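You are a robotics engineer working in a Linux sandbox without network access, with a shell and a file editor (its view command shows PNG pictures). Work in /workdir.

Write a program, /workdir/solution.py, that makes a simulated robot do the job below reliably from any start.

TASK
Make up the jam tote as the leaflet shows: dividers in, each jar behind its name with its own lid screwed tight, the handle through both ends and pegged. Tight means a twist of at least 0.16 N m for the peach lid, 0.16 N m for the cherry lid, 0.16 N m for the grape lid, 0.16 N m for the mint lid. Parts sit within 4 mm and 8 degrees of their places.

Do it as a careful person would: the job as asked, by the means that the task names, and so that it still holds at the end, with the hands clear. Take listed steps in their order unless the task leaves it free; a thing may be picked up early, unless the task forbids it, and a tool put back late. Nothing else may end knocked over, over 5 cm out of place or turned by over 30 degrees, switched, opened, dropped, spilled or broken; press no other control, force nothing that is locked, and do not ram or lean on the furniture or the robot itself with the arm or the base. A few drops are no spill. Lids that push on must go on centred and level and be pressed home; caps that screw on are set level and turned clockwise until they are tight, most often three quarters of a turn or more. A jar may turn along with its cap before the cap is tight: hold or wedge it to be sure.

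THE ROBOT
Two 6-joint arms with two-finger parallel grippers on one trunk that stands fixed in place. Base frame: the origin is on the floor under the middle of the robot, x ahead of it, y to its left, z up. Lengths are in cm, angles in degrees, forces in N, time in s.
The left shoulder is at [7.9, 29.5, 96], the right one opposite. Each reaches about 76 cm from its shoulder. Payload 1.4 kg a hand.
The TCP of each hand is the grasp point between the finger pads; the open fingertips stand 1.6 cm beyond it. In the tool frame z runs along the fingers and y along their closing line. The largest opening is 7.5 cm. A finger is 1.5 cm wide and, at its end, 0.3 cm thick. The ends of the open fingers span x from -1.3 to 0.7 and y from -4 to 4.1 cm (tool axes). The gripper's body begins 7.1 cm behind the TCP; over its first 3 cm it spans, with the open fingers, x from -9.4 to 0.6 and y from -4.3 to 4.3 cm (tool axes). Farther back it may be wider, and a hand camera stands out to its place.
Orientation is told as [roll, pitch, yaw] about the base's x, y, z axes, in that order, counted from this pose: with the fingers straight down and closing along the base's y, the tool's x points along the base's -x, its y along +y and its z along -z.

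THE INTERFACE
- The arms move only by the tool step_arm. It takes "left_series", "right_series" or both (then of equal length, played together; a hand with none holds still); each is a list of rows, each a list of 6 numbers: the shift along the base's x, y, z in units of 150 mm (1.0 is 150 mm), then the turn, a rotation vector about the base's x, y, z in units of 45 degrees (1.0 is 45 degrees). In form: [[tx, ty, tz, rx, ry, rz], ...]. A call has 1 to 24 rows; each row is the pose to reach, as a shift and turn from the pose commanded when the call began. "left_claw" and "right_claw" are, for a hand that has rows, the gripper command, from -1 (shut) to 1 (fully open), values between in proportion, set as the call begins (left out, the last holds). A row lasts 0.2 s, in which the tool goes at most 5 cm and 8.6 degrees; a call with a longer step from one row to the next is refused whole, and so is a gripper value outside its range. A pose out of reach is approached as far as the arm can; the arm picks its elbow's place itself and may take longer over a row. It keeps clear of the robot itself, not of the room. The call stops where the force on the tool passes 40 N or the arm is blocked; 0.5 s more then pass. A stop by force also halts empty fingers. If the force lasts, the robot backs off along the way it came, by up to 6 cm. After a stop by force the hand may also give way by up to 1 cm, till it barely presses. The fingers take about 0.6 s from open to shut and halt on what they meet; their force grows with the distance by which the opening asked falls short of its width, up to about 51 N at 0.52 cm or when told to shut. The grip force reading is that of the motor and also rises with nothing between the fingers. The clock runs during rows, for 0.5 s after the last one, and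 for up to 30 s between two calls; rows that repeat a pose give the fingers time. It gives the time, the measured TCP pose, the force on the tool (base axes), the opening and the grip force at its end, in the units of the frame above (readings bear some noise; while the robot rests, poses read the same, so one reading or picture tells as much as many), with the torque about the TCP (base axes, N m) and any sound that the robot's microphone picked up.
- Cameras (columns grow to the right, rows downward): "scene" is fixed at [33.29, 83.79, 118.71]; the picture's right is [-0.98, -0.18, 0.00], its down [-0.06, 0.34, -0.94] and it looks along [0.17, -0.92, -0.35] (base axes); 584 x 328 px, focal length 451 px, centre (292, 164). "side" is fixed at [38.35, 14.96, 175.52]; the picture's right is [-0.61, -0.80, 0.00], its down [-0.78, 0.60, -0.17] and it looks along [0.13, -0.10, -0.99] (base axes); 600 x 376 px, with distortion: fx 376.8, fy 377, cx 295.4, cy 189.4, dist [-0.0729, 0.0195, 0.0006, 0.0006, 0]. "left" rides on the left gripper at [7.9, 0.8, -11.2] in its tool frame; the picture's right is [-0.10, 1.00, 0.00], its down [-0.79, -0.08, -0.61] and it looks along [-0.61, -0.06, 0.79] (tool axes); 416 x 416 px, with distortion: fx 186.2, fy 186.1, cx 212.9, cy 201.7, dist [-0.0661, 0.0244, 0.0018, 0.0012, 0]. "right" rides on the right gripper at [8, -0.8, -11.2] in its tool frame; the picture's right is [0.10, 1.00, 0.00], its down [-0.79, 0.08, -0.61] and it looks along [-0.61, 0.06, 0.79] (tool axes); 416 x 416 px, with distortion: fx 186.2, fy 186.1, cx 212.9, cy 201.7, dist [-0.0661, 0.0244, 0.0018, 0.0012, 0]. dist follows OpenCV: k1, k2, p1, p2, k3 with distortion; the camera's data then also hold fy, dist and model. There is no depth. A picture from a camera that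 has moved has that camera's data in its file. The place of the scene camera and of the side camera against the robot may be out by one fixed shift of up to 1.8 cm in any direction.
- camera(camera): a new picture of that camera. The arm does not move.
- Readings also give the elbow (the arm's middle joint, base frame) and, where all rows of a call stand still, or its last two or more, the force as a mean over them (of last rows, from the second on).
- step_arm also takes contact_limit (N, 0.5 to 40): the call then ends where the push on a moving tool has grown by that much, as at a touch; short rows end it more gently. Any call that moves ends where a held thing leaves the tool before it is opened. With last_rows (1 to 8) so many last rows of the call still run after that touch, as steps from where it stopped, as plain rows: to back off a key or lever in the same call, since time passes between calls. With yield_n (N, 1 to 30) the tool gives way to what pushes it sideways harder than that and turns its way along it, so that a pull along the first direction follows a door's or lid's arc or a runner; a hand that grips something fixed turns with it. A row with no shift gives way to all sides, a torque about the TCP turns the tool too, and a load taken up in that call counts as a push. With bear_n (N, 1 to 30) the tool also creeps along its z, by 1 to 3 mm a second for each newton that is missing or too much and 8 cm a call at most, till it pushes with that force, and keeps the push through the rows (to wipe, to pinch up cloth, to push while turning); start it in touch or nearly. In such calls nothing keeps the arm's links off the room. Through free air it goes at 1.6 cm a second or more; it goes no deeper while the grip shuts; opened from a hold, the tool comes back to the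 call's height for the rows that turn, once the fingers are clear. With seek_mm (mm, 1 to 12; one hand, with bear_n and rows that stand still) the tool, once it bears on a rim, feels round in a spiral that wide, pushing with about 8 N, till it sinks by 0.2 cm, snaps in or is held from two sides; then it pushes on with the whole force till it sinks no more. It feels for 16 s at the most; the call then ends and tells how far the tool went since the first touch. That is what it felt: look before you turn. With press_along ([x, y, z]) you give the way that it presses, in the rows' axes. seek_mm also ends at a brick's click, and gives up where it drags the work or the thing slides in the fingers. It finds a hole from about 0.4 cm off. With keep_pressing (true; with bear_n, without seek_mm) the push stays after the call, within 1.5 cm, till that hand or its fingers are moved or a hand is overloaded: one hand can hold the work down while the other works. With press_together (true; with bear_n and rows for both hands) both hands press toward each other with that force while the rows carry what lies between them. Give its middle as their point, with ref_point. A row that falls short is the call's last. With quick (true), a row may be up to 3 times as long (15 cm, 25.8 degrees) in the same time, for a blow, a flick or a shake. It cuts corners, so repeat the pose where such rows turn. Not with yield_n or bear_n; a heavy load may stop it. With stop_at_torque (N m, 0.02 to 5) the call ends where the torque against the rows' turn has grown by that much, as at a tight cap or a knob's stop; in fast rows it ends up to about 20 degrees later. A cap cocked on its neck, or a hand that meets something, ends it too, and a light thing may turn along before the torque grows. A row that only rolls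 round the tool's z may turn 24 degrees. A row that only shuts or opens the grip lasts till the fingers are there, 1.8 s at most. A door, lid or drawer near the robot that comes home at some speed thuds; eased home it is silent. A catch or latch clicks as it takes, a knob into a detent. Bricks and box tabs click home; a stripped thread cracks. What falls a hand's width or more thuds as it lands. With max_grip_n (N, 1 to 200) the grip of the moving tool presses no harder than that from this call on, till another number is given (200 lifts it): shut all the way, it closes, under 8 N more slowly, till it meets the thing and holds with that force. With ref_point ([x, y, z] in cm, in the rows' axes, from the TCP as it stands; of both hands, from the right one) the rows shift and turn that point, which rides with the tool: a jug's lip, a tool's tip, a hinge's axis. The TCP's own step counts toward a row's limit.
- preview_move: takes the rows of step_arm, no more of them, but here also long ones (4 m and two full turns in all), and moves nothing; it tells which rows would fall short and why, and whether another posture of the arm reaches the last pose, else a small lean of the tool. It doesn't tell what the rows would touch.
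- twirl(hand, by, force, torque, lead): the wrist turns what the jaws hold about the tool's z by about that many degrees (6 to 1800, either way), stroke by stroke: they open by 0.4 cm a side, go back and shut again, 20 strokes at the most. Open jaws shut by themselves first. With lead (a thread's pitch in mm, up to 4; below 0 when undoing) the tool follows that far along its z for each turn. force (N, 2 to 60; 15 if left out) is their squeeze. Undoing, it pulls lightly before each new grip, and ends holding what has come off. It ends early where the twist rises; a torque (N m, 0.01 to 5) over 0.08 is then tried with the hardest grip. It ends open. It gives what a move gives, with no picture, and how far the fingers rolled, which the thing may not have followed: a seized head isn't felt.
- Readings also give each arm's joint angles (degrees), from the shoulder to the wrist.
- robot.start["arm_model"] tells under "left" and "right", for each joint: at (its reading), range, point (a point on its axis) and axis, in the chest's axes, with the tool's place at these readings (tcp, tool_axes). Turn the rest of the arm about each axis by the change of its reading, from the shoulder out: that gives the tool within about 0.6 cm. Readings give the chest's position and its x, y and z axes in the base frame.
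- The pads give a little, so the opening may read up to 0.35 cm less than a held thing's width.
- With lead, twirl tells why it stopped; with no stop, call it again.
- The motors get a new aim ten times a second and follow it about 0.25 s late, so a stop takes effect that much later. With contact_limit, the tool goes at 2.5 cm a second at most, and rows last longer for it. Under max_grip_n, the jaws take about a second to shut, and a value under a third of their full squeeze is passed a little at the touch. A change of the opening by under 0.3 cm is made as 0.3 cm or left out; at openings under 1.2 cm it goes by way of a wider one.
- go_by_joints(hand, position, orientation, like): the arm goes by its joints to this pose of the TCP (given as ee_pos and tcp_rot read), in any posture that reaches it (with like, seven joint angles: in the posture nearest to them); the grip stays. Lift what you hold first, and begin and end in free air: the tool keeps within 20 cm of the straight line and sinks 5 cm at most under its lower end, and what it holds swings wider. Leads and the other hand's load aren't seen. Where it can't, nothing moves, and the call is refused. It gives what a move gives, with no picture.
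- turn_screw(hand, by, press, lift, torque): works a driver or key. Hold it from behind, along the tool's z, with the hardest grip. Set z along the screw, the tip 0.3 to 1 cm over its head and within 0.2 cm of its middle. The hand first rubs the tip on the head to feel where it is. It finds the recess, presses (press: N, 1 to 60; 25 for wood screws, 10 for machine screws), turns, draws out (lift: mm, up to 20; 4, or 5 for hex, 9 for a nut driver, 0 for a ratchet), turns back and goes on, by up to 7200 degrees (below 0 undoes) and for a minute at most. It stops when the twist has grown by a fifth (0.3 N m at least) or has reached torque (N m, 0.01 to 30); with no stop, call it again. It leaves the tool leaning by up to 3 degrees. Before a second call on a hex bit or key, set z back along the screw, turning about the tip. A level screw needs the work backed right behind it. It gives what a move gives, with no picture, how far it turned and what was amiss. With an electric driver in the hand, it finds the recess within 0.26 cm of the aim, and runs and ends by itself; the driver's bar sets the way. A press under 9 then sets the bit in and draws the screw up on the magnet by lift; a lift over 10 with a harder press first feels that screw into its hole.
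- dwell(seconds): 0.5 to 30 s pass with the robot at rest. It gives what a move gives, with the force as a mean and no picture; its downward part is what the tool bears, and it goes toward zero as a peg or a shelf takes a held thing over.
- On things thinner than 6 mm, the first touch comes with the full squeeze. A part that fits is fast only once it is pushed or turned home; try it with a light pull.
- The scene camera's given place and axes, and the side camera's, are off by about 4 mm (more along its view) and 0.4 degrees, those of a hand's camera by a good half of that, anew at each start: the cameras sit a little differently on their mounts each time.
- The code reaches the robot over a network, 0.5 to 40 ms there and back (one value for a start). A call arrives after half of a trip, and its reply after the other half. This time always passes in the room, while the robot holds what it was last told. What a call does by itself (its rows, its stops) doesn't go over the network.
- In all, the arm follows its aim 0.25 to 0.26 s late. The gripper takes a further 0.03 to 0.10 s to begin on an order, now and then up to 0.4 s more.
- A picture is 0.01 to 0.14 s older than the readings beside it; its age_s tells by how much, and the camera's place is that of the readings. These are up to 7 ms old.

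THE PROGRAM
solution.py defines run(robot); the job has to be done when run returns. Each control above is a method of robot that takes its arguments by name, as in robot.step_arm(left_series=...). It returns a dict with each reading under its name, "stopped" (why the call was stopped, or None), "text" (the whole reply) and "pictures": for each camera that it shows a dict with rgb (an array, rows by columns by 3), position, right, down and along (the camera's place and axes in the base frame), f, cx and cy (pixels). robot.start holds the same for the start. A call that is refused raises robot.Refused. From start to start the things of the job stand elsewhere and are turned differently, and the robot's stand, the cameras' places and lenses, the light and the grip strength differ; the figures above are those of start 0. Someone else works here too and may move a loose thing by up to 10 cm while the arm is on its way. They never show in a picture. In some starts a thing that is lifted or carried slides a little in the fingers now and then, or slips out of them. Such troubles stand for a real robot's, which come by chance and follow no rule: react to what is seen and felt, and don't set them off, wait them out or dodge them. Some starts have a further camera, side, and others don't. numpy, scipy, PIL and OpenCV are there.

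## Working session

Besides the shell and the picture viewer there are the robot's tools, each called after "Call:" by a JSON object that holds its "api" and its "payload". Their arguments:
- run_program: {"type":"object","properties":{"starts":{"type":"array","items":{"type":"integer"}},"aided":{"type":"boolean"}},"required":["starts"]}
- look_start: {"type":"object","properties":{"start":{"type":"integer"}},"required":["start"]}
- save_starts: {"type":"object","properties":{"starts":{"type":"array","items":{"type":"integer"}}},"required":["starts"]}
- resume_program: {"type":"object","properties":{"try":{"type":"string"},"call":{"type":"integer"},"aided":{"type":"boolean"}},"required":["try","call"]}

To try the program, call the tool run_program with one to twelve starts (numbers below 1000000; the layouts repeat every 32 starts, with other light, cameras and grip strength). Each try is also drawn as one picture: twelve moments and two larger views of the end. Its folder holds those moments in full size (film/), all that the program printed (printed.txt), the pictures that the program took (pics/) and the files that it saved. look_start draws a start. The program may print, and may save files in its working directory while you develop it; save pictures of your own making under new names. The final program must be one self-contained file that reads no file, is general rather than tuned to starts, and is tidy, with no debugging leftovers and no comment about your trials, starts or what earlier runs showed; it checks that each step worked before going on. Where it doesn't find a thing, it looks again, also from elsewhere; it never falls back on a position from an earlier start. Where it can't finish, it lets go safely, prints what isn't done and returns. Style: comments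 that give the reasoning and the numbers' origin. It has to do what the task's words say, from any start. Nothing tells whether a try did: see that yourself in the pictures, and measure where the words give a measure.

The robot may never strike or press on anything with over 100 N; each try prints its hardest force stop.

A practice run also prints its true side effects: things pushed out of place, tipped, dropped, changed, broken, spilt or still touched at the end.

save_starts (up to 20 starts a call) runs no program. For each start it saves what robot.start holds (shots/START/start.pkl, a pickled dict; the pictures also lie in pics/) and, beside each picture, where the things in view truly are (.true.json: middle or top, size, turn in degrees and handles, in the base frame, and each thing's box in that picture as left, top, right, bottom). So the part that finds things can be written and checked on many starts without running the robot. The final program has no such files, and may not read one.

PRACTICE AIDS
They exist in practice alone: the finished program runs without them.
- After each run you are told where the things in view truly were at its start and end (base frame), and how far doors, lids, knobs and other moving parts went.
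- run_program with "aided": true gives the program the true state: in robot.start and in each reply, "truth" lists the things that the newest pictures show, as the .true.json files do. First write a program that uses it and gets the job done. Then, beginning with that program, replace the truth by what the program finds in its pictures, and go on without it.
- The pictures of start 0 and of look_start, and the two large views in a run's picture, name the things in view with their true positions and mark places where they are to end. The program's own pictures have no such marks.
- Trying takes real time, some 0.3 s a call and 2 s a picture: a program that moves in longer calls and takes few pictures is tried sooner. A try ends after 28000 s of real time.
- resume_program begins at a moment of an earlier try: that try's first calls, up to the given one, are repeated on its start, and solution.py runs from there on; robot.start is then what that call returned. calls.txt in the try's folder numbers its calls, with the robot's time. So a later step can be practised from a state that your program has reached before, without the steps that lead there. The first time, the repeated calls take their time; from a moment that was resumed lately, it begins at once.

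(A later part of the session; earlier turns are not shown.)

View /workdir/tmp/abc.png

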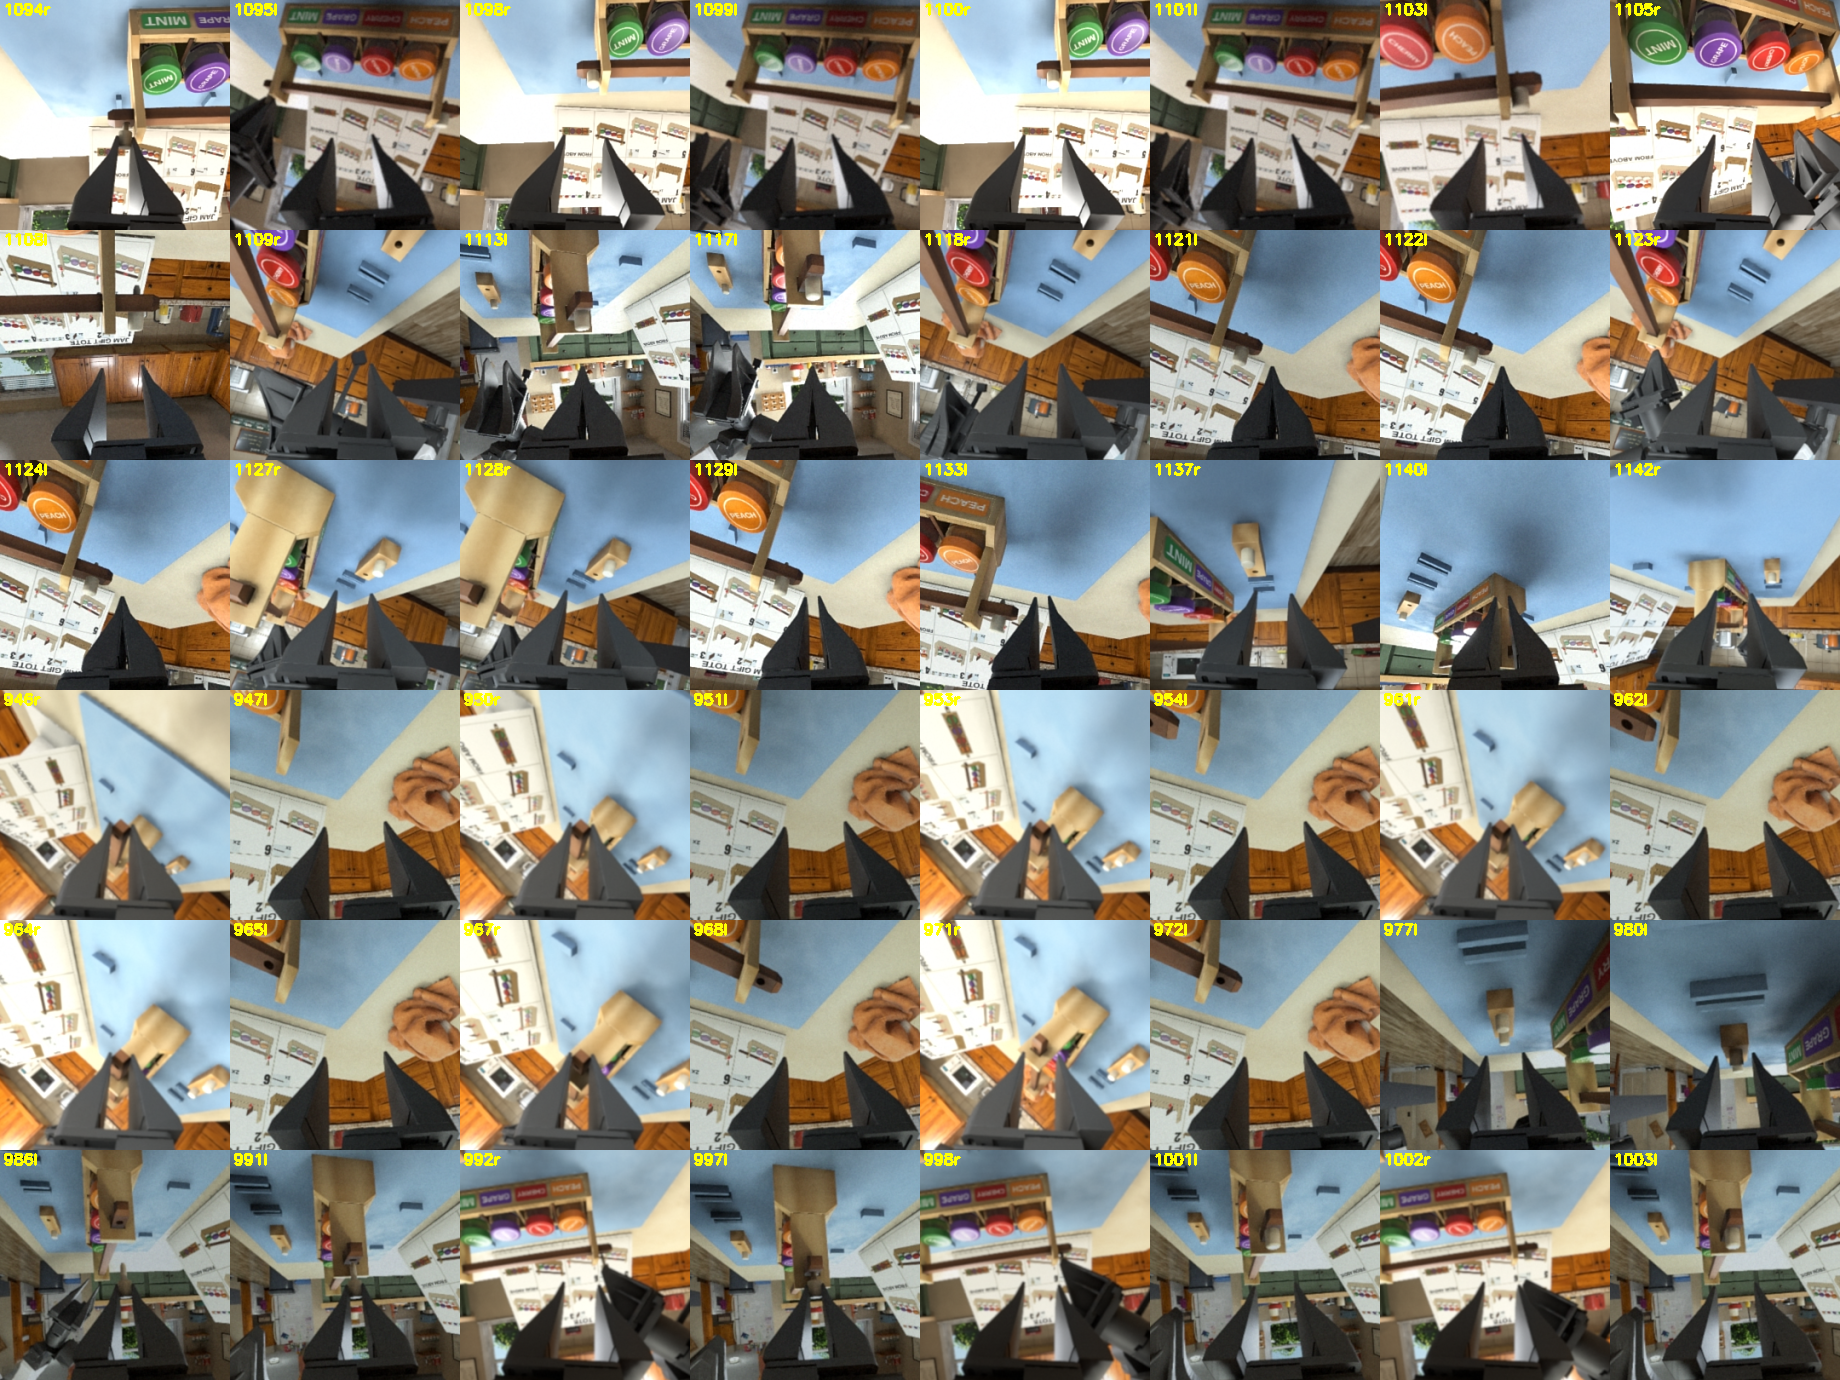

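```bash
cd /workdir; sed -n 135,262p src/70_world.py; sed -n 1,100p src/80_looking.py; grep -n -A16 "^def let_go\|^def dip\b\|^def dip(\|^def dip_shift" src/85_handling.py; grep -n -A24 "^def withdraw\|^def standoff\|^def descend" src/*.py | cut -d- -f3- ; grep -n "^PEG\|^BAR\|^POST\|^HEAD\|^SHAFT\|^HOLE\|FINGERTIPS =\|FINGER_FRONT\b.*=\|GRIP_POINT =" src/30_things.py
```

```text
        self.jars = {f: Thing(f + " jar", JARS[f], f + " jam", [0], 1.05, GLASS) for f in FLAVOURS}
        self.lids = {f: Thing(f + " lid", LIDS[f], f, [0], 0.13) for f in FLAVOURS}
        self.things = [self.tote, self.bar, *self.jars.values(), *self.lids.values(), *self.dividers, *self.pegs]
        self.views = []  # recent pictures, with their cameras' true poses and the hands in them
        self.reviewed = False

    @property
    def known(self):
        return [t for t in self.things if t.known]

    def with_riders(self, thing):
        return [t for t in self.things if t is thing or t.rides_on(thing)]

    def shapes(self, skip=()):
        return [(BOARD, np.eye(4))] + [(t.shape, t.T) for t in self.known if t not in skip]

    def hands(self):
        return [(shape, arm.T @ T) for arm in self.arms for shape, T in hand_shapes(arm.gap)]

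    def compare(self, arms, pictures, known, focus, wide, scatter=0):
        """Matches pictures with the model, the loose things in `focus` being `wide` times less sure.
        With `scatter`, the match starts from a random guess of the hands' poses."""
        doubts = {arm: arm.doubt() for arm in self.arms}
        for arm in arms:
            doubts[arm].z = scatter * RNG.normal(size=6)
        doubts.update({t: t.doubt(wide * (t in focus and not isinstance(t.parent, Thing))) for t in known})
        chain = lambda owner: (chain(getattr(owner, "parent", None)) + [doubts[owner]]) if owner else []
        capped = [lid.parent for lid in self.lids.values()]  # a lid shows far better than its jar
        things = [Placed(t.shape, t.T, chain(t), t, t not in capped) for t in known]
        hands = [Placed(shape, a.T @ T, chain(a), measure=False) for a in self.arms for shape, T in hand_shapes(a.gap)]
        match = Match([(Placed(picture, arm.T @ arm.mount, chain(arm)), [Placed(BOARD, np.eye(4)), *things, *hands])
                       for arm, picture in zip(arms, pictures)])
        for arm in arms:
            match.search([doubts[arm]], 2.5 if wide > 3 else 1.0)
        for thing in focus:
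            match.search([doubts[thing]])
        return match.refine(), doubts, sorted(things, key=lambda placed: len(placed.chain))

    def best_match(self, arms, pictures, known, focus):
        """Compares ever more widely till all fits. None if the pictures do not fit at all."""
        if not known:  # at first the readings may be so far off that a single match goes astray
            trials = [self.compare(arms, pictures, [], [], 0, scatter) for scatter in np.linspace(0, 1.8, 24)]
            best = max(trials, key=lambda trial: trial[0].support()[0])
            return best if best[0].support()[0] > 0.52 and best[0].support()[1] > 80 else None
        best, best_merit, focus = None, -np.inf, [t for t in focus if t in known]
        for wide in (0, 2, 5):
            trial = self.compare(arms, pictures, known, focus, wide)
            fits = [trial[0].support(view=k) for k in range(len(arms))]
            shares = [share for share, count in fits + [trial[0].support(t) for t in focus] if count >= 12]
            if all(share > 0.4 and count > 40 for share, count in fits):
                if sum(shares) > best_merit + 0.1:  # a wider search has to fit clearly better
                    best, best_merit = trial, sum(shares)
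                if min(shares) > 0.47:
                    break
        return best

    def look(self, *arms, focus=()):
        """Takes a picture with each arm's camera and brings hands and things into line with it.
        Things in `focus` are searched for nearby. False if nothing fits."""
        pictures, tote = [arm.picture() for arm in arms], self.tote
        for thing in self.known:
            thing.disturb(0.15)
        best = self.best_match(arms, pictures, self.known, focus)
        share, count = best[0].support(tote) if best else (0, np.inf)
        if tote.local is not None and share < 0.3 and count > 60:  # a tote that has moved would spoil the fit
            moved = self.with_riders(tote)
            best = self.best_match(arms, pictures, [t for t in self.known if t not in moved], focus)
            for thing in moved if best else ():
                thing.support, tote.astray = (0.0, 0), True
        if best is None:
            return False
        self.match, doubts, things = best
        for arm in self.arms:
            arm.learn(doubts[arm])
        for placed in things:
            thing, T = placed.name, placed.T
            thing.local = inv(thing.parent.T) @ T if thing.parent else T
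            thing.cov = both(T).T @ doubts[thing].cov @ both(T)
            thing.support = self.match.support(thing)
            if thing.support[1] >= 25:
                thing.astray = thing.support[0] < 0.2
        self.views = self.views[-5:] + [(picture, arm.T @ arm.mount, self.hands()) for arm, picture in zip(arms, pictures)]
        return True

    def align_camera(self, arm, pictures):
        """Corrects a camera's place on its hand from where the open fingers show."""
        free = Free(arm.mount[:3, 3], np.diag([0.2] * 3 + [0.2 * DEG] * 3))
        hand = [Placed(shape, T, measure=shape is not PALM) for shape, T in hand_shapes(arm.gap)]
        match = Match([(Placed(picture, arm.mount, [free]), hand) for picture in pictures])
        match.search()
        if match.refine().support()[0] > 0.3:
            arm.mount = free.motion() @ arm.mount

    # -- finding things

    def attitudes(self, thing):
        """The ways in which a thing may rest on the board."""
        ways = [np.eye(3)]
        if thing in self.pegs or thing.handled and thing not in self.lids.values():
            ways.append(turn(EY if thing is self.bar else EX, 90))
        return [resting(thing, R) for R in ways]

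    def seats(self, thing):
        """The places that are made for a thing, on the board and in the tote, as (host, position)."""
        tote, flavour = self.tote, thing.name.split()[0]
        if thing in self.pegs:
            seats = [(None, (-10.5, y, 0.2)) for y in (-3.8, -8.2)] + [(self.bar, (0, y, PEG_Z)) for y in pm(PEG_Y)]
        elif thing in self.dividers:
            seats = [(None, (STAND_X, y, 0)) for y in STAND_Y] + [(tote, (0, y, FLOOR_Z)) for y in SLOT_Y]
        elif thing is self.bar:
            seats = [(None, (11.5, -4, 1.8)), (tote, (0, 0, HOLE_Z - 0.1))]
        elif thing in self.jars.values():
            seats = [(tote, (0, CELL_Y[flavour], FLOOR_Z))]
        else:
            seats = [] if thing is tote else [(self.jars[flavour], (0, 0, z)) for z in (LID_REST, LID_SEAT)]
        # Little shows of a thing in the tote, so those seats count only if it was last seen near them.
        return [(host, p) for host, p in seats if host is None or thing.handled and host.known
                and norm((apply(host.T, p) - thing.latest[:3, 3])[:2]) < 6]

    def fit(self, thing, T, views, cm, degrees, leaning=False):
        """Matches a thing near a pose, level or perhaps leaning on something. Gives a merit, which is
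        about the share of its edges that were found, and the pose."""
        upright = T[2, 2] > 0.7
        lean = min(0.3, 1 / thing.shape.radius) if leaning else (5 if thing in self.pegs and upright else 0.3) * DEG
        yaw = 0.01 if upright and len(thing.yaws) == 1 else degrees
        free = Free(apply(T, thing.shape.middle), np.diag([cm, cm, 0.5 if leaning else 0.03, lean, lean, yaw * DEG]))
        group = self.with_riders(thing)
        placed = [Placed(t.shape, T @ t.seen_from(thing), [free], t, t is thing or t.shape in LIDS.values()) for t in group]


# ---------------------------------------------------------------- where to look from


def park(world, arm):
    T = arm.base @ pose((34, arm.sign * 32, 101), aimed(-arm.sign * 10, 15))
    if norm(twist(arm.T, T)[:3]) > 3:
        travel(world, arm, T)


def park_both(world):
    for arm in 2 * world.arms:  # one may have to make way for the other
        with contextlib.suppress(NoWay):
            if not holds_bar_in_post(world, arm):
                park(world, arm)


def in_view(arm, T, points, scene, gap):
    """The share of some points that the arm's camera sees with the tool at T."""
    camera = T @ arm.mount
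    local = apply(inv(camera), points)
    far = cast(scene + [(shape, T @ U) for shape, U in hand_shapes(gap)], camera, unit(local))[0]
    return (arm.lens.inside(arm.lens.project(local), 15) & (far > np.linalg.norm(local, axis=1) - 0.3)).mean()


def viewpoint(world, arm, points, postures=None, distance=18, given=None):
    """A tool pose from which the arm's camera sees most of some points from close by. With the
    `postures` of the other arm, it keeps clear of them and looks across that arm's line of sight."""
    n, target = 8000, points.mean(0)
    R = aimed(RNG.uniform(-140, 140, n), RNG.uniform(-15, 50, n), RNG.uniform(-25, 25, n))
    # The fingers fill the picture's lower half, so the target goes into the upper one.
    rays = unit(np.c_[RNG.uniform(-0.55, 0.55, n), RNG.uniform(-0.7, -0.25, n), np.ones(n)])
    ranges = distance * RNG.uniform(0.85, 1.9, n)
    T = poses(target - np.einsum("nij,nj->ni", R, apply(arm.mount, rays * ranges[:, None])), R)
    T, ranges = np.concatenate([arm.T[None], T]), np.r_[0, ranges]
    eyes = (T @ arm.mount)[:, :3, 3]
    ranges[0] = norm(eyes[0] - target)
    q, leeway = arm.solve(T)
    merit = (-ranges / distance - 0.002 * np.abs(q - arm.q).max(1) + 0.01 * np.minimum(leeway, 15)
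             - 0.01 * np.maximum(np.abs(q[:, 4]) - 60, 0))
    merit[0] += 0.2  # staying saves a move
    scene = list(given or world.shapes())
    if postures is not None:
        tool = arm.other.pose(postures[0])
        across = np.cross(unit(target - eyes), unit(target - (tool @ arm.other.mount)[:3, 3]))
        merit += 1.5 * np.minimum(np.linalg.norm(across, axis=1), 0.85)
    else:
        tool = arm.other.T
    scene += [(shape, tool @ T) for shape, T in hand_shapes(arm.other.gap)]
    order = np.flatnonzero(leeway > 5)
    # A first sieve with a few balls leaves out what is plainly too near the other arm.
    centres, sizes = arm_balls(arm.other, arm.other.q if postures is None else postures, BODY_BALLS)
    for ball in BODY_BALLS[[0, 3, 12, 15, -1]]:
        gaps = cdist(T[order] @ np.r_[ball[:3], 1] @ np.eye(4, 3), centres.reshape(-1, 3)) - np.tile(sizes, len(centres))
        order = order[gaps.min(1) > ball[3] + ARMS_APART + ROOM]
    order = order[np.argsort(-merit[order])]
    best, best_merit, tried = None, -np.inf, 0
    for part in np.array_split(order, len(order) // 40 + 1):
        for i in part[clearance(world, arm, q[part], own_balls(arm, coarse=True), others=postures) > ROOM + 0.5]:
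            value = merit[i] + 1.5 * np.log(in_view(arm, T[i], points, scene, arm.gap) + 0.02)
            if value > best_merit:
                best, best_merit = T[i], value
            tried += 1
        if tried > 50:
            break
    if best is None and distance < 26:
        return viewpoint(world, arm, points, postures, 1.25 * distance, given)
    if best is None:
        raise NoWay(f"no place for the {arm.side} camera")
    return best


def outline(shape, T, around=None, radius=np.inf):
    """Some dozens of points on a shape's edges, in the world, near a point if one is given."""
    points = apply(T, shape.points)
    if around is not None:
        points = points[np.linalg.norm(points - around, axis=1) < radius]
    return points[::len(points) // 40 + 1]


def inspect(world, arm, points, focus=(), distance=18):
    """Takes an arm's camera to some points and looks at them."""
    T = viewpoint(world, arm, points, distance=distance)
    if norm(twist(arm.T, T)) > 0.1:
        travel(world, arm, T)
    return world.look(arm, focus=focus)


def search_for(world, things, views=()):
    """Finds things in the given views, or else in new ones: where they were, then all over the board.
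    True if all are found."""
    missing = [t for t in things if not (views and world.find(t, views))]
    was = [t.latest[:2, 3] for t in missing if t.latest is not None]
    fresh = []
    for x, y in was + [(-8, -6), (-6, 14), (-6, -18), (8, -12), (8, 14), (0, 0), (-14, 24), (-14, -24)]:
        if not missing:
            break
        arm = min(world.arms, key=lambda a: (a.held is not None, -a.sign * y))
        patch = np.array([(x + dx, y + dy, 1.5) for dx in (-6, 0, 6) for dy in (-7, 0, 7)])
168:def dip(arm, point, drop):
169-    """Lowers a point of the tool by the shoulder alone, since joints that start again stray sideways."""
170-    arm.follow([arm.q + SHOULDER * dip_shift(arm, point, drop)[1]], joints=SHOULDER, free=False, hold=2)
171-
172-
173:def dip_shift(arm, point, drop):
174-    """How a point of the tool moves when the shoulder alone lowers it by `drop`, and by what angle."""
175-    J = arm.jacobian(arm.q)[:, 1]
176-    way = J[:3] + np.cross(J[3:], arm.T[:3, :3] @ point)
177-    return way * drop / -way[2], drop / -way[2]
178-
179-
180-def pick(world, arm, thing, grip, opening, width):
181-    """Takes a thing with a grip given in its frame, and lifts it clear."""
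182-    approach(world, arm, thing.T @ grip, opening)
183-    if not confirm(world, arm, thing):
184-        approach(world, arm, thing.T @ grip, opening)
185-        world.look(arm, focus=[thing])
186-    thing.shunned.append((arm, (thing.T @ grip)[:3, :3]))
187-    descend(arm, shifted(thing.T @ grip, (0, 0, 0.15)))
188-    before = thing.T
189-    world.look(arm, focus=[thing])
--
239:def let_go(arm, gap, parent):
240-    thing, T = arm.held, arm.held.T
241-    arm.grip(gap)
242-    arm.held = None
243-    thing.put(T, parent, [0.15] * 3, [2] * 3)
244-
245-
246-def free_spots(world, thing, R, x=(-13, 10), y=pm(23), z=0.0, count=1500):
247-    """Random poses, turned about the vertical from axes R, in which a thing rests at a height, clear of
248-    all else and away from the leaflet and the cloth."""
249-    spots = poses(np.c_[RNG.uniform(*x, count), RNG.uniform(*y, count), np.full(count, z)],
250-                  turns(2, RNG.uniform(0, 360, count))) @ resting(thing, R)
251-    points = thing.solid.points[::len(thing.solid.points) // 50 + 1]
252-    points = (points @ spots[:, :3, :3].transpose(0, 2, 1) + spots[:, None, :3, 3]).reshape(-1, 3)
253-    points = points * (1, 1, 0) + (z + 0.7) * EZ
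254-    free = (points[:, 0] < 15.5) & (np.abs(points[:, 1]) < 26)
255-    for shape, T, room in [(BOARD, np.eye(4), 0.65)] + [(t.solid, t.T, 1.5) for t in world.known if t is not thing]:
src/75_paths.py:70:def standoff(world, arm, T, balls, others=None):
    """A pose in the open from which the tool can go straight to T."""
    back = -T[:3, 2] * (1, 1, 0)
    shifts = np.array([(side[0], side[1], up) for up in (2, 3.5, 6, 9) for side in
                       [(0, 0), *(k * unit(back)[:2] for k in (1.5, 3)), (1.5, 0), (-1.5, 0), (0, 1.5), (0, -1.5)]])
    shares = np.linspace(0, 1, 15) ** 1.2
    q, leeway = arm.solve(poses(T[:3, 3] + shifts[:, None] * shares[:, None], T[:3, :3]))
    each = clearances(world, arm, q.reshape(-1, 6), balls, others=others, reach=ROOM + 0.3).reshape(*leeway.shape, -1)
    clear = each.min(2)
    # No part of the hand should pass a thing closer than it ends up to anything.
    squeeze = np.maximum(np.minimum(each[:, :1], 0.7) - each, 0).max((1, 2))
    merit = (clear[:, -1] - 2 * squeeze + 3 * np.minimum(clear - clear[:, :1], 0).min(1) + np.minimum(clear, 0.8).mean(1)
             - np.abs(shifts) @ (0.1, 0.1, 0.02) - 9 * (leeway.min(1) < 1) - 9 * (clear.min(1) < min(clear[0, 0], 0) - 0.03))
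    return shifted(T, shifts[merit.argmax()])


def route(world, arm, goal, room):
    """Postures to pass on the way to a goal, with some room all round: none, one or two, and then the
    goal. Each leg is straight in the joints. None if there is no way."""
    balls, start = own_balls(arm, coarse=True), arm.q
    ends = clearance(world, arm, np.array([start, goal]), balls)
    nodes, checked = [start, goal], {}

    def free(a, b):
        if (a, b) not in checked:

src/75_paths.py:137:def withdraw(world, arm):
    """Takes the hand out into the open, if it is close to something. A held thing is first lifted
    straight out of whatever it sits in."""
    if arm.held:
        ups = np.arange(0, 4.5, 0.3)
        q = arm.solve(poses(arm.T[:3, 3] + np.outer(ups, EZ), arm.T[:3, :3]))[0]
        room = clearance(world, arm, q, load_balls(arm.held, arm.held.local), others=[], reach=0.35)
        if room.argmax():  # a shorter lift might be lost in the joints' friction
            arm.follow(arm.line(shifted(arm.T, max(ups[room.argmax()] + 0.3, 1.5) * EZ), 0.6), free=False)
    balls = own_balls(arm)
    if clearance(world, arm, arm.q, balls, others=[])[0] < ROOM:
        arm.follow(arm.line(standoff(world, arm, arm.T, balls)), free=False)


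def travel(world, arm, T):
    """Takes the tool to a pose in the open."""
    goal, leeway = arm.solve(T)
    if leeway < 0:
        raise Trouble(f"out of the {arm.side} arm's reach")
    for _ in range(2):
        withdraw(world, arm)
        postures = route(world, arm, goal, ROOM + 1) or route(world, arm, goal, ROOM)
        if not postures:
            raise NoWay(f"no free way for the {arm.side} arm")
        if swing(world, arm, postures):

src/85_handling.py:152:def descend(arm, T):
    """Goes straight to a pose close to things, in steps of at most 3 cm, on which the soft arm presses
    with no more than some newtons. If the hand is held up, it steps back."""
    start = arm.T
    way = twist(start, T)
    for share in np.linspace(0, 1, int(norm(way[:3]) / 3) + 2)[1:]:
        before, aim = arm.T, twisted(start, share * way)
        for _ in range(2):  # a stretched arm may miss by as much in free air, but hardly twice
            arm.follow(arm.line(aim, 0.8), hold=2)
            if norm(twist(arm.T, aim)[:3]) < 0.9:
                break
        else:
            arm.follow(arm.line(before, 0.8), free=False)
            raise Trouble(f"the {arm.side} hand met something")


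def dip(arm, point, drop):
    """Lowers a point of the tool by the shoulder alone, since joints that start again stray sideways."""
    arm.follow([arm.q + SHOULDER * dip_shift(arm, point, drop)[1]], joints=SHOULDER, free=False, hold=2)


def dip_shift(arm, point, drop):
    """How a point of the tool moves when the shoulder alone lowers it by `drop`, and by what angle."""
    J = arm.jacobian(arm.q)[:, 1]
    way = J[:3] + np.cross(J[3:], arm.T[:3, :3] @ point)
11:POST_IN, POST_OUT = 10.4, 11.2
12:HOLE_Z = 10.7  # middle of the posts' holes, which are 0.1 wider than the bar on each side
13:BAR_HALF = np.array([0.7, 13.7, 0.6])
14:PEG_Y = 11.95  # the bar's peg holes
16:HEAD_R, SHAFT_R, SHAFT_H, PEG_H = 0.65, 0.25, 1.8, 3.3
18:PEG_Z = BAR_HALF[2] - SHAFT_H  # a peg's tip below the bar's axis, when its head rests on the bar
75:PEG = Shape().lathe([(SHAFT_R, 0), (SHAFT_R, SHAFT_H)], "peg").lathe([(0.645, SHAFT_H), (0.645, 3.23)], "peg").done()
84:FINGER_FRONT = 0.63
```

```bash
cd /workdir && sed -n 262,312p src/70_world.py; grep -n -A32 "^class Match" src/40_vision.py | cut -d- -f2- | head -5; sed -n '/    def search/,/    def refine/p;/    def support/,$p' src/40_vision.py; sed -n '/^def rate(/,/^def best_in_view/p' src/85_handling.py; sed -n 189,238p src/85_handling.py; sed -n 80,100p src/30_things.py; cat tools/st.py | head -40; cat runs/053_start218/pics/1002_right.json | head -c 600
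```

```text
        placed = [Placed(t.shape, T @ t.seen_from(thing), [free], t, t is thing or t.shape in LIDS.values()) for t in group]
        rest = self.shapes(group)
        match = Match([(Placed(picture, camera), placed + [Placed(*s, measure=False) for s in rest + hands])
                       for picture, camera, hands in views])
        for _ in range(1 + leaning):
            match.search()
        share, count = match.refine().support()
        T = free.motion() @ T
        sunk = apply(T, thing.solid.points)[:, 2].min() < (-0.2 if on_board(T) else BOARD.low[0, 2] - 0.2)
        return share * count / (count + 8) - 0.05 * leaning - sunk, T

    def guesses(self, thing, views):
        """Where a thing may be: at its seats, and where its colour shows. Each is (host, arguments of fit)."""
        xs, ys, others = np.arange(-24, 22, GRID), np.arange(-36, 36, GRID), self.with_riders(thing)
        level, leaning = [(host, host.T @ pose(p) if host else pose(p), 0.3, 3, False) for host, p in self.seats(thing)], []
        for attitude in self.attitudes(thing):
            z = min(apply(attitude, thing.shape.middle + EZ * (thing in self.pegs))[2], 2.6)
            yaws = thing.yaws if attitude[2, 2] > 0.7 or len(thing.yaws) > 1 else np.arange(0, 360, 20)
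            for rise in (0, 0.9) if thing.handled and thing not in self.pegs else (0,):
                image = colour_map(views, {t.colour for t in others}, z + rise, xs, ys, self.shapes(others))
                places = [T for merit, T in best_places(image, xs, ys, thing.shape, attitude, yaws, 2 if rise else 4)
                          if merit > 0.12]
                if len(yaws) > len(thing.yaws):  # the map hardly shows which way a lying jar or peg points
                    places = [about(apply(T, (0, 0, 2.5)), turn(EZ, yaw)) @ T for T in places for yaw in (0, 180, 90, 270)]
                (leaning if rise else level).extend(
                    (None, shifted(T, (rise + (0 if on_board(T) else BOARD.low[0, 2])) * EZ),
                     0.6, np.ptp(yaws) / len(yaws), rise > 0)
                    for T in places)
        return level + leaning

    def find(self, thing, views):
        """Searches the views for a thing and takes the best place if its edges are there."""
        best, best_merit = None, 0.43  # true places score 0.55 to 0.85, false ones up to 0.35
        inside, others = np.array([c.mean(0) for c in thing.solid.corners]), self.with_riders(thing)
        for host, T, cm, degrees, leaning in self.guesses(thing, views):
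            merit, T = self.fit(thing, T, views, cm, degrees, leaning)
            merit -= 0.1 * (host is self.bar)  # the handle's edges may pass for a peg's
            points = apply(T, inside)
            taken = any((t.solid.distance(apply(inv(t.T), points), np.ones(len(points))) < 0.1).any()
                        for t in self.known if t not in others and t is not host)
            if merit > best_merit and not taken:
                best, best_merit = (T, host, (0.3, 0.3, 0.2), (2, 2, 3)) if leaning else (T, host), merit
            if best_merit > 0.65 and not thing.handled:
                break
        if best is not None:
            thing.put(*best)
            for y in STAND_Y if thing in self.dividers else ():  # a stand keeps a divider straight
                seat = pose((thing.T[0, 3], y, 0))
                if abs(seat[0, 3] - STAND_X) < 2 and np.abs(thing.T - seat).max() < 0.3:
                    thing.put(seat, None, (0.3, 0.05, 0.02), (0.2, 0.2, 0.5))
        return best is not None
167:class Match:
    """Fits unknown poses so that the model's edges fall on those in the pictures.
    views is a list of (placed picture, list of placed shapes)."""

    def __init__(self, views):
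    def search(self, only=None, scale=1.0):
        """Coarse step: tries thousands of poses from the prior against the scanned edges and
        narrows down on the best. With `only`, just those unknowns are varied."""
        self.predict(5, 1.0)
        J = self.linearise()
        vary = np.zeros(J.shape[1], bool)
        for f in only or self.free:
            vary[self.slot[id(f)]] = True
        moves = np.abs(J[:, vary]).sum(1) > 0
        if moves.sum() < 6:
            return
        J = J[moves][:, vary]
        spread = scale * np.percentile(np.linalg.norm(J, axis=1), 75)
        reach = int(np.clip(3 * spread, 6, 45))
        score = self.scan(reach)[2][moves].astype(np.float32)
        rows, start = np.arange(len(J)) * score.shape[1], self.z[vary]
        tries = self.rng.normal(size=(2500, vary.sum())) * scale
        tries[0] = 0
        for blur in np.geomspace(max(0.3 * spread, 1.2), 1.0, 6):
            wide = cv2.dilate(score, np.ones((1, 2 * int(blur) + 1), np.uint8))
            wide = cv2.GaussianBlur(wide, (0, 1), 1.5 * blur, borderType=cv2.BORDER_CONSTANT).ravel()
            at = np.clip(np.rint(2 * (tries @ J.T + reach)), 0, score.shape[1] - 1).astype(int)
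            merit = wide[at + rows].sum(1) - 0.25 * ((start + tries) ** 2).sum(1)
            best = tries[np.argsort(-merit)[:40]]
            jitter = self.rng.normal(size=(1200, 40)) @ (best - best.mean(0)) / np.sqrt(40)
            tries = np.vstack([best, best[self.rng.integers(0, 40, 1200)] + 0.5 * jitter])
        z = self.z
        z[vary] += best[0]
        self.z = z

    def refine(self, widths=(3.0, 2.0, 1.2, 0.8, 0.8)):
    def support(self, name=None, view=None):
        """The share of a thing's expected edge samples that were found, and their number."""
        chosen = np.concatenate([np.array([(name is None or p.name == name) and view in (None, k)
                                           for p in scene], bool)[edges.owner]
                                 for k, ((_, scene), edges) in enumerate(zip(self.views, self.edges))])
        return (float(self.hit[chosen].mean()) if chosen.any() else 0.0), int(chosen.sum())
def rate(world, arm, T, gap, skip, rise=3.0, strict=True):
    """The merit of tool poses: room for the fingers, open by a gap and 1 cm less, and for the hand,
    there and `rise` higher, and for the joints. Poses that will not do get -inf."""
    stack = T.reshape(-1, 4, 4)
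    q, leeway = arm.solve(stack)
    above, leeway_above = arm.solve(pose((0, 0, rise)) @ stack)
    leeway = np.minimum(leeway, leeway_above)
    merit = (0.5 * np.log(np.clip(leeway, 1, 25) / 25) + 0.4 - 0.001 * np.abs(q[:, 4:]).sum(1)
             - 0.01 * np.maximum(np.abs(q[:, 4]) - 60, 0) + np.log(np.clip(q[:, 2], 20, 65) / 65)
             - 0.04 * np.maximum(45 - q[:, 2], 0))  # a stretched arm is soft and sticks
    merit[leeway < (5 if strict else 1)] = -np.inf
    fingers = hand_balls(gap)[:-len(BODY_BALLS)]
    if gap > 3.6:  # then a post may stand between them
        fingers = np.vstack([fingers, hand_balls(gap - 1)[:-len(BODY_BALLS):2]])
    for balls, least, enough, weight in ((BODY_BALLS, 0.3, 2.2, 0.8), (fingers, 0.03, 0.8, 0.7)):
        k = np.flatnonzero(merit > -np.inf)
        if len(k):
            room = np.minimum(*(clearance(world, arm, p[k], balls, skip, [], enough) for p in (q, above)))
            gain = weight * np.log(np.maximum(room + 0.15, 0.01) / (enough + 0.15)) + 1
            merit[k] += np.where(room > (least if strict else -0.15), gain, -np.inf)
    return merit.reshape(T.shape[:-2])


def reachable(grips, T, opening):
    """Tool poses for grips on a thing at T, raised by up to 5 mm where the fingertips would meet the board."""
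    tools, tips = T @ grips, hand_balls(opening)
    lowest = tools[..., 2, 3] + (tools[..., 2, :3] @ tips[tips[:, 2] > 0.5, :3].T).min(-1)
    tools[..., 2, 3] += np.clip(0.2 - lowest, 0, 0.5)
    return tools


def best_in_view(world, arm, thing, T, tools, merit, gap):
    world.look(arm, focus=[thing])
    if norm(twist(before, thing.T)[:3]) > 0.4:  # either it was touched, or a neighbour misleads the camera
        raise Trouble(f"the {thing.name} seems to have moved")
    cm = 0.15 if thing.shape is PEG or thing.shape is BAR else 0.22
    if absent(thing) or not settle(world, arm, thing.T @ grip, GRIP_POINT, (cm, cm, 0.15), [2.5] * 3, 6):
        raise Trouble(f"the fingers do not get round the {thing.name}")
    if fallen(thing) and thing.shape in (DIVIDER, BAR):  # for so low a thing the fingertips bear on the board
        dip(arm, GRIP_POINT, 1.6 if thing.shape is BAR else 0.6)
    arm.grasp()
    if abs(arm.gap - (width - 0.08)) > min(0.42, 0.5 * width):
        arm.grip(opening)
        raise Trouble(f"the fingers missed the {thing.name}")
    thing.shunned.pop()
    take_over(arm, thing, inv(grip))
    withdraw(world, arm)


def take(world, thing, grips, width, goal_merit):
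    """Gets a thing into a hand, unless it is in one already, and gives that arm. goal_merit(arm) rates
    each row of grips for where the thing is to go. If no grip suits both places, it is moved first."""
    if thing.parent in world.arms:
        return thing.parent
    require(world, thing)
    opening = min(width + 1.8, WIDEST) if thing.shape is not BAR else BAR_OPENING
    there = {arm: goal_merit(arm) for arm in world.arms}
    anywhere = {arm: np.zeros(len(grips)) for arm in world.arms}
    for later, strict in ((there, True), (anywhere, True), (there, False), (anywhere, False)):
        _, arm, grip = choose_grip(world, thing, thing.T, grips, opening, later, strict)
        if arm is not None:
            break
    else:
        raise OutOfReach(f"the {thing.name} is out of reach")
    pick(world, arm, thing, grip, opening, width)
    if later is anywhere:
        put_down(world, arm, wish=lambda T: choose_grip(world, thing, T, grips, opening, there)[0])
        raise Trouble(f"the {thing.name} had to be moved first")
    return arm


def take_over(arm, thing, planned):
    """The pads centre the thing between them; along them it stays where it was."""
    local = inv(arm.T) @ thing.T
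    point = apply(inv(planned), GRIP_POINT)
    local[1, 3] -= apply(local, point)[1]
    arm.held, arm.pinch, thing.rest, thing.handled = thing, arm.gap, thing.T, True
    arm.lags.fade("payload", 0)
    arm.lags["payload"][:] = thing.weight
    thing.put(arm.T @ local, arm, [0.15] * 3, [2.5] * 3)


# ---------------------------------------------------------------- the gripper
# A finger's sections, measured with the other hand's camera: tool z, back edge x, and the inner
# and outer face's y beyond the pad. Its front edge, toward the camera, is straight.

FINGER_FRONT = 0.63
FINGER_SECTIONS = np.array([(1.45, -0.48, 0.0, 0.31), (0.2, -1.62, 0.0, 0.53), (-1.2, -2.87, 0.08, 0.76),
                            (-2.8, -4.29, 0.17, 1.41), (-4.3, -6.01, 0.26, 2.03), (-5.5, -8.67, 0.33, 2.51)])
WIDEST = 7.5


def finger_shape(k):
    s = Shape()
    rings = [[(back, k * inner, z), (FINGER_FRONT, k * inner, z), (FINGER_FRONT, k * outer, z), (back, k * outer, z)]
             for z, back, inner, outer in FINGER_SECTIONS]
    for a, b in zip(rings, rings[1:]):
        s.loft(a, b, "grey")
    return s.done()


def finger_balls():
    """Balls (x, y, z, radius) that fill the finger on the +y side; points mark its edges."""
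exec(open('/workdir/tools/dev.py').read())
import types
os.chdir('/workdir/tmp'); sys.path.insert(0,'/workdir')
h=open('/workdir/tools/hook.py').read(); exec(h[h.index('_CLS = '):h.index('_run = run')].replace('_W[0] = w','pass')); os.chdir('/workdir')
def state(path):
    return load_state(open(glob.glob(path)[0],'rb').read(),None)
def load_pic(png):
    d=json.load(open(png[:-3]+'json')); d['rgb']=cv2.imread(png)[...,::-1]; return Picture(d)
def relook(w,png,**k):
    arm=getattr(w,png.split('_')[-1][:-4]); p=load_pic(png)
    arm.q=arm.kin.solve(p.told@inv(arm.mount))[0]; arm.errors.fade('local',0); arm.errors.P+=np.diag((0.1*arm.errors.sigma)**2); arm.picture=lambda:p
    return w.look(arm,**k)
def pics_upto(d,n,count):
    """the last pictures taken up to call n of the hook's counter"""
    cams=[int(l.split()[0]) for l in open(d+'/calls.txt') if l.split()[-1]=='camera']
    pics=[p for p in sorted(glob.glob(d+'/pics/*.png'),key=lambda p:int(os.path.basename(p).split('_')[0])) if not os.path.basename(p).startswith('000')]
    assert len(cams)==len(pics),(len(cams),len(pics))
    return [p for c,p in zip(cams,pics) if c<=n][-count:]
{"position": [30.13, 14.41, 94.78], "right": [-0.0005, 0.99, 0.1412], "down": [0.0091, -0.1412, 0.9899], "along": [1.0, 0.0018, -0.0089], "f": 186.2, "cx": 212.9, "cy": 201.7, "fy": 186.1, "dist": [-0.0661, 0.0244, 0.0018, 0.0012, 0], "model": "radial", "age_s": 0.028}
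```

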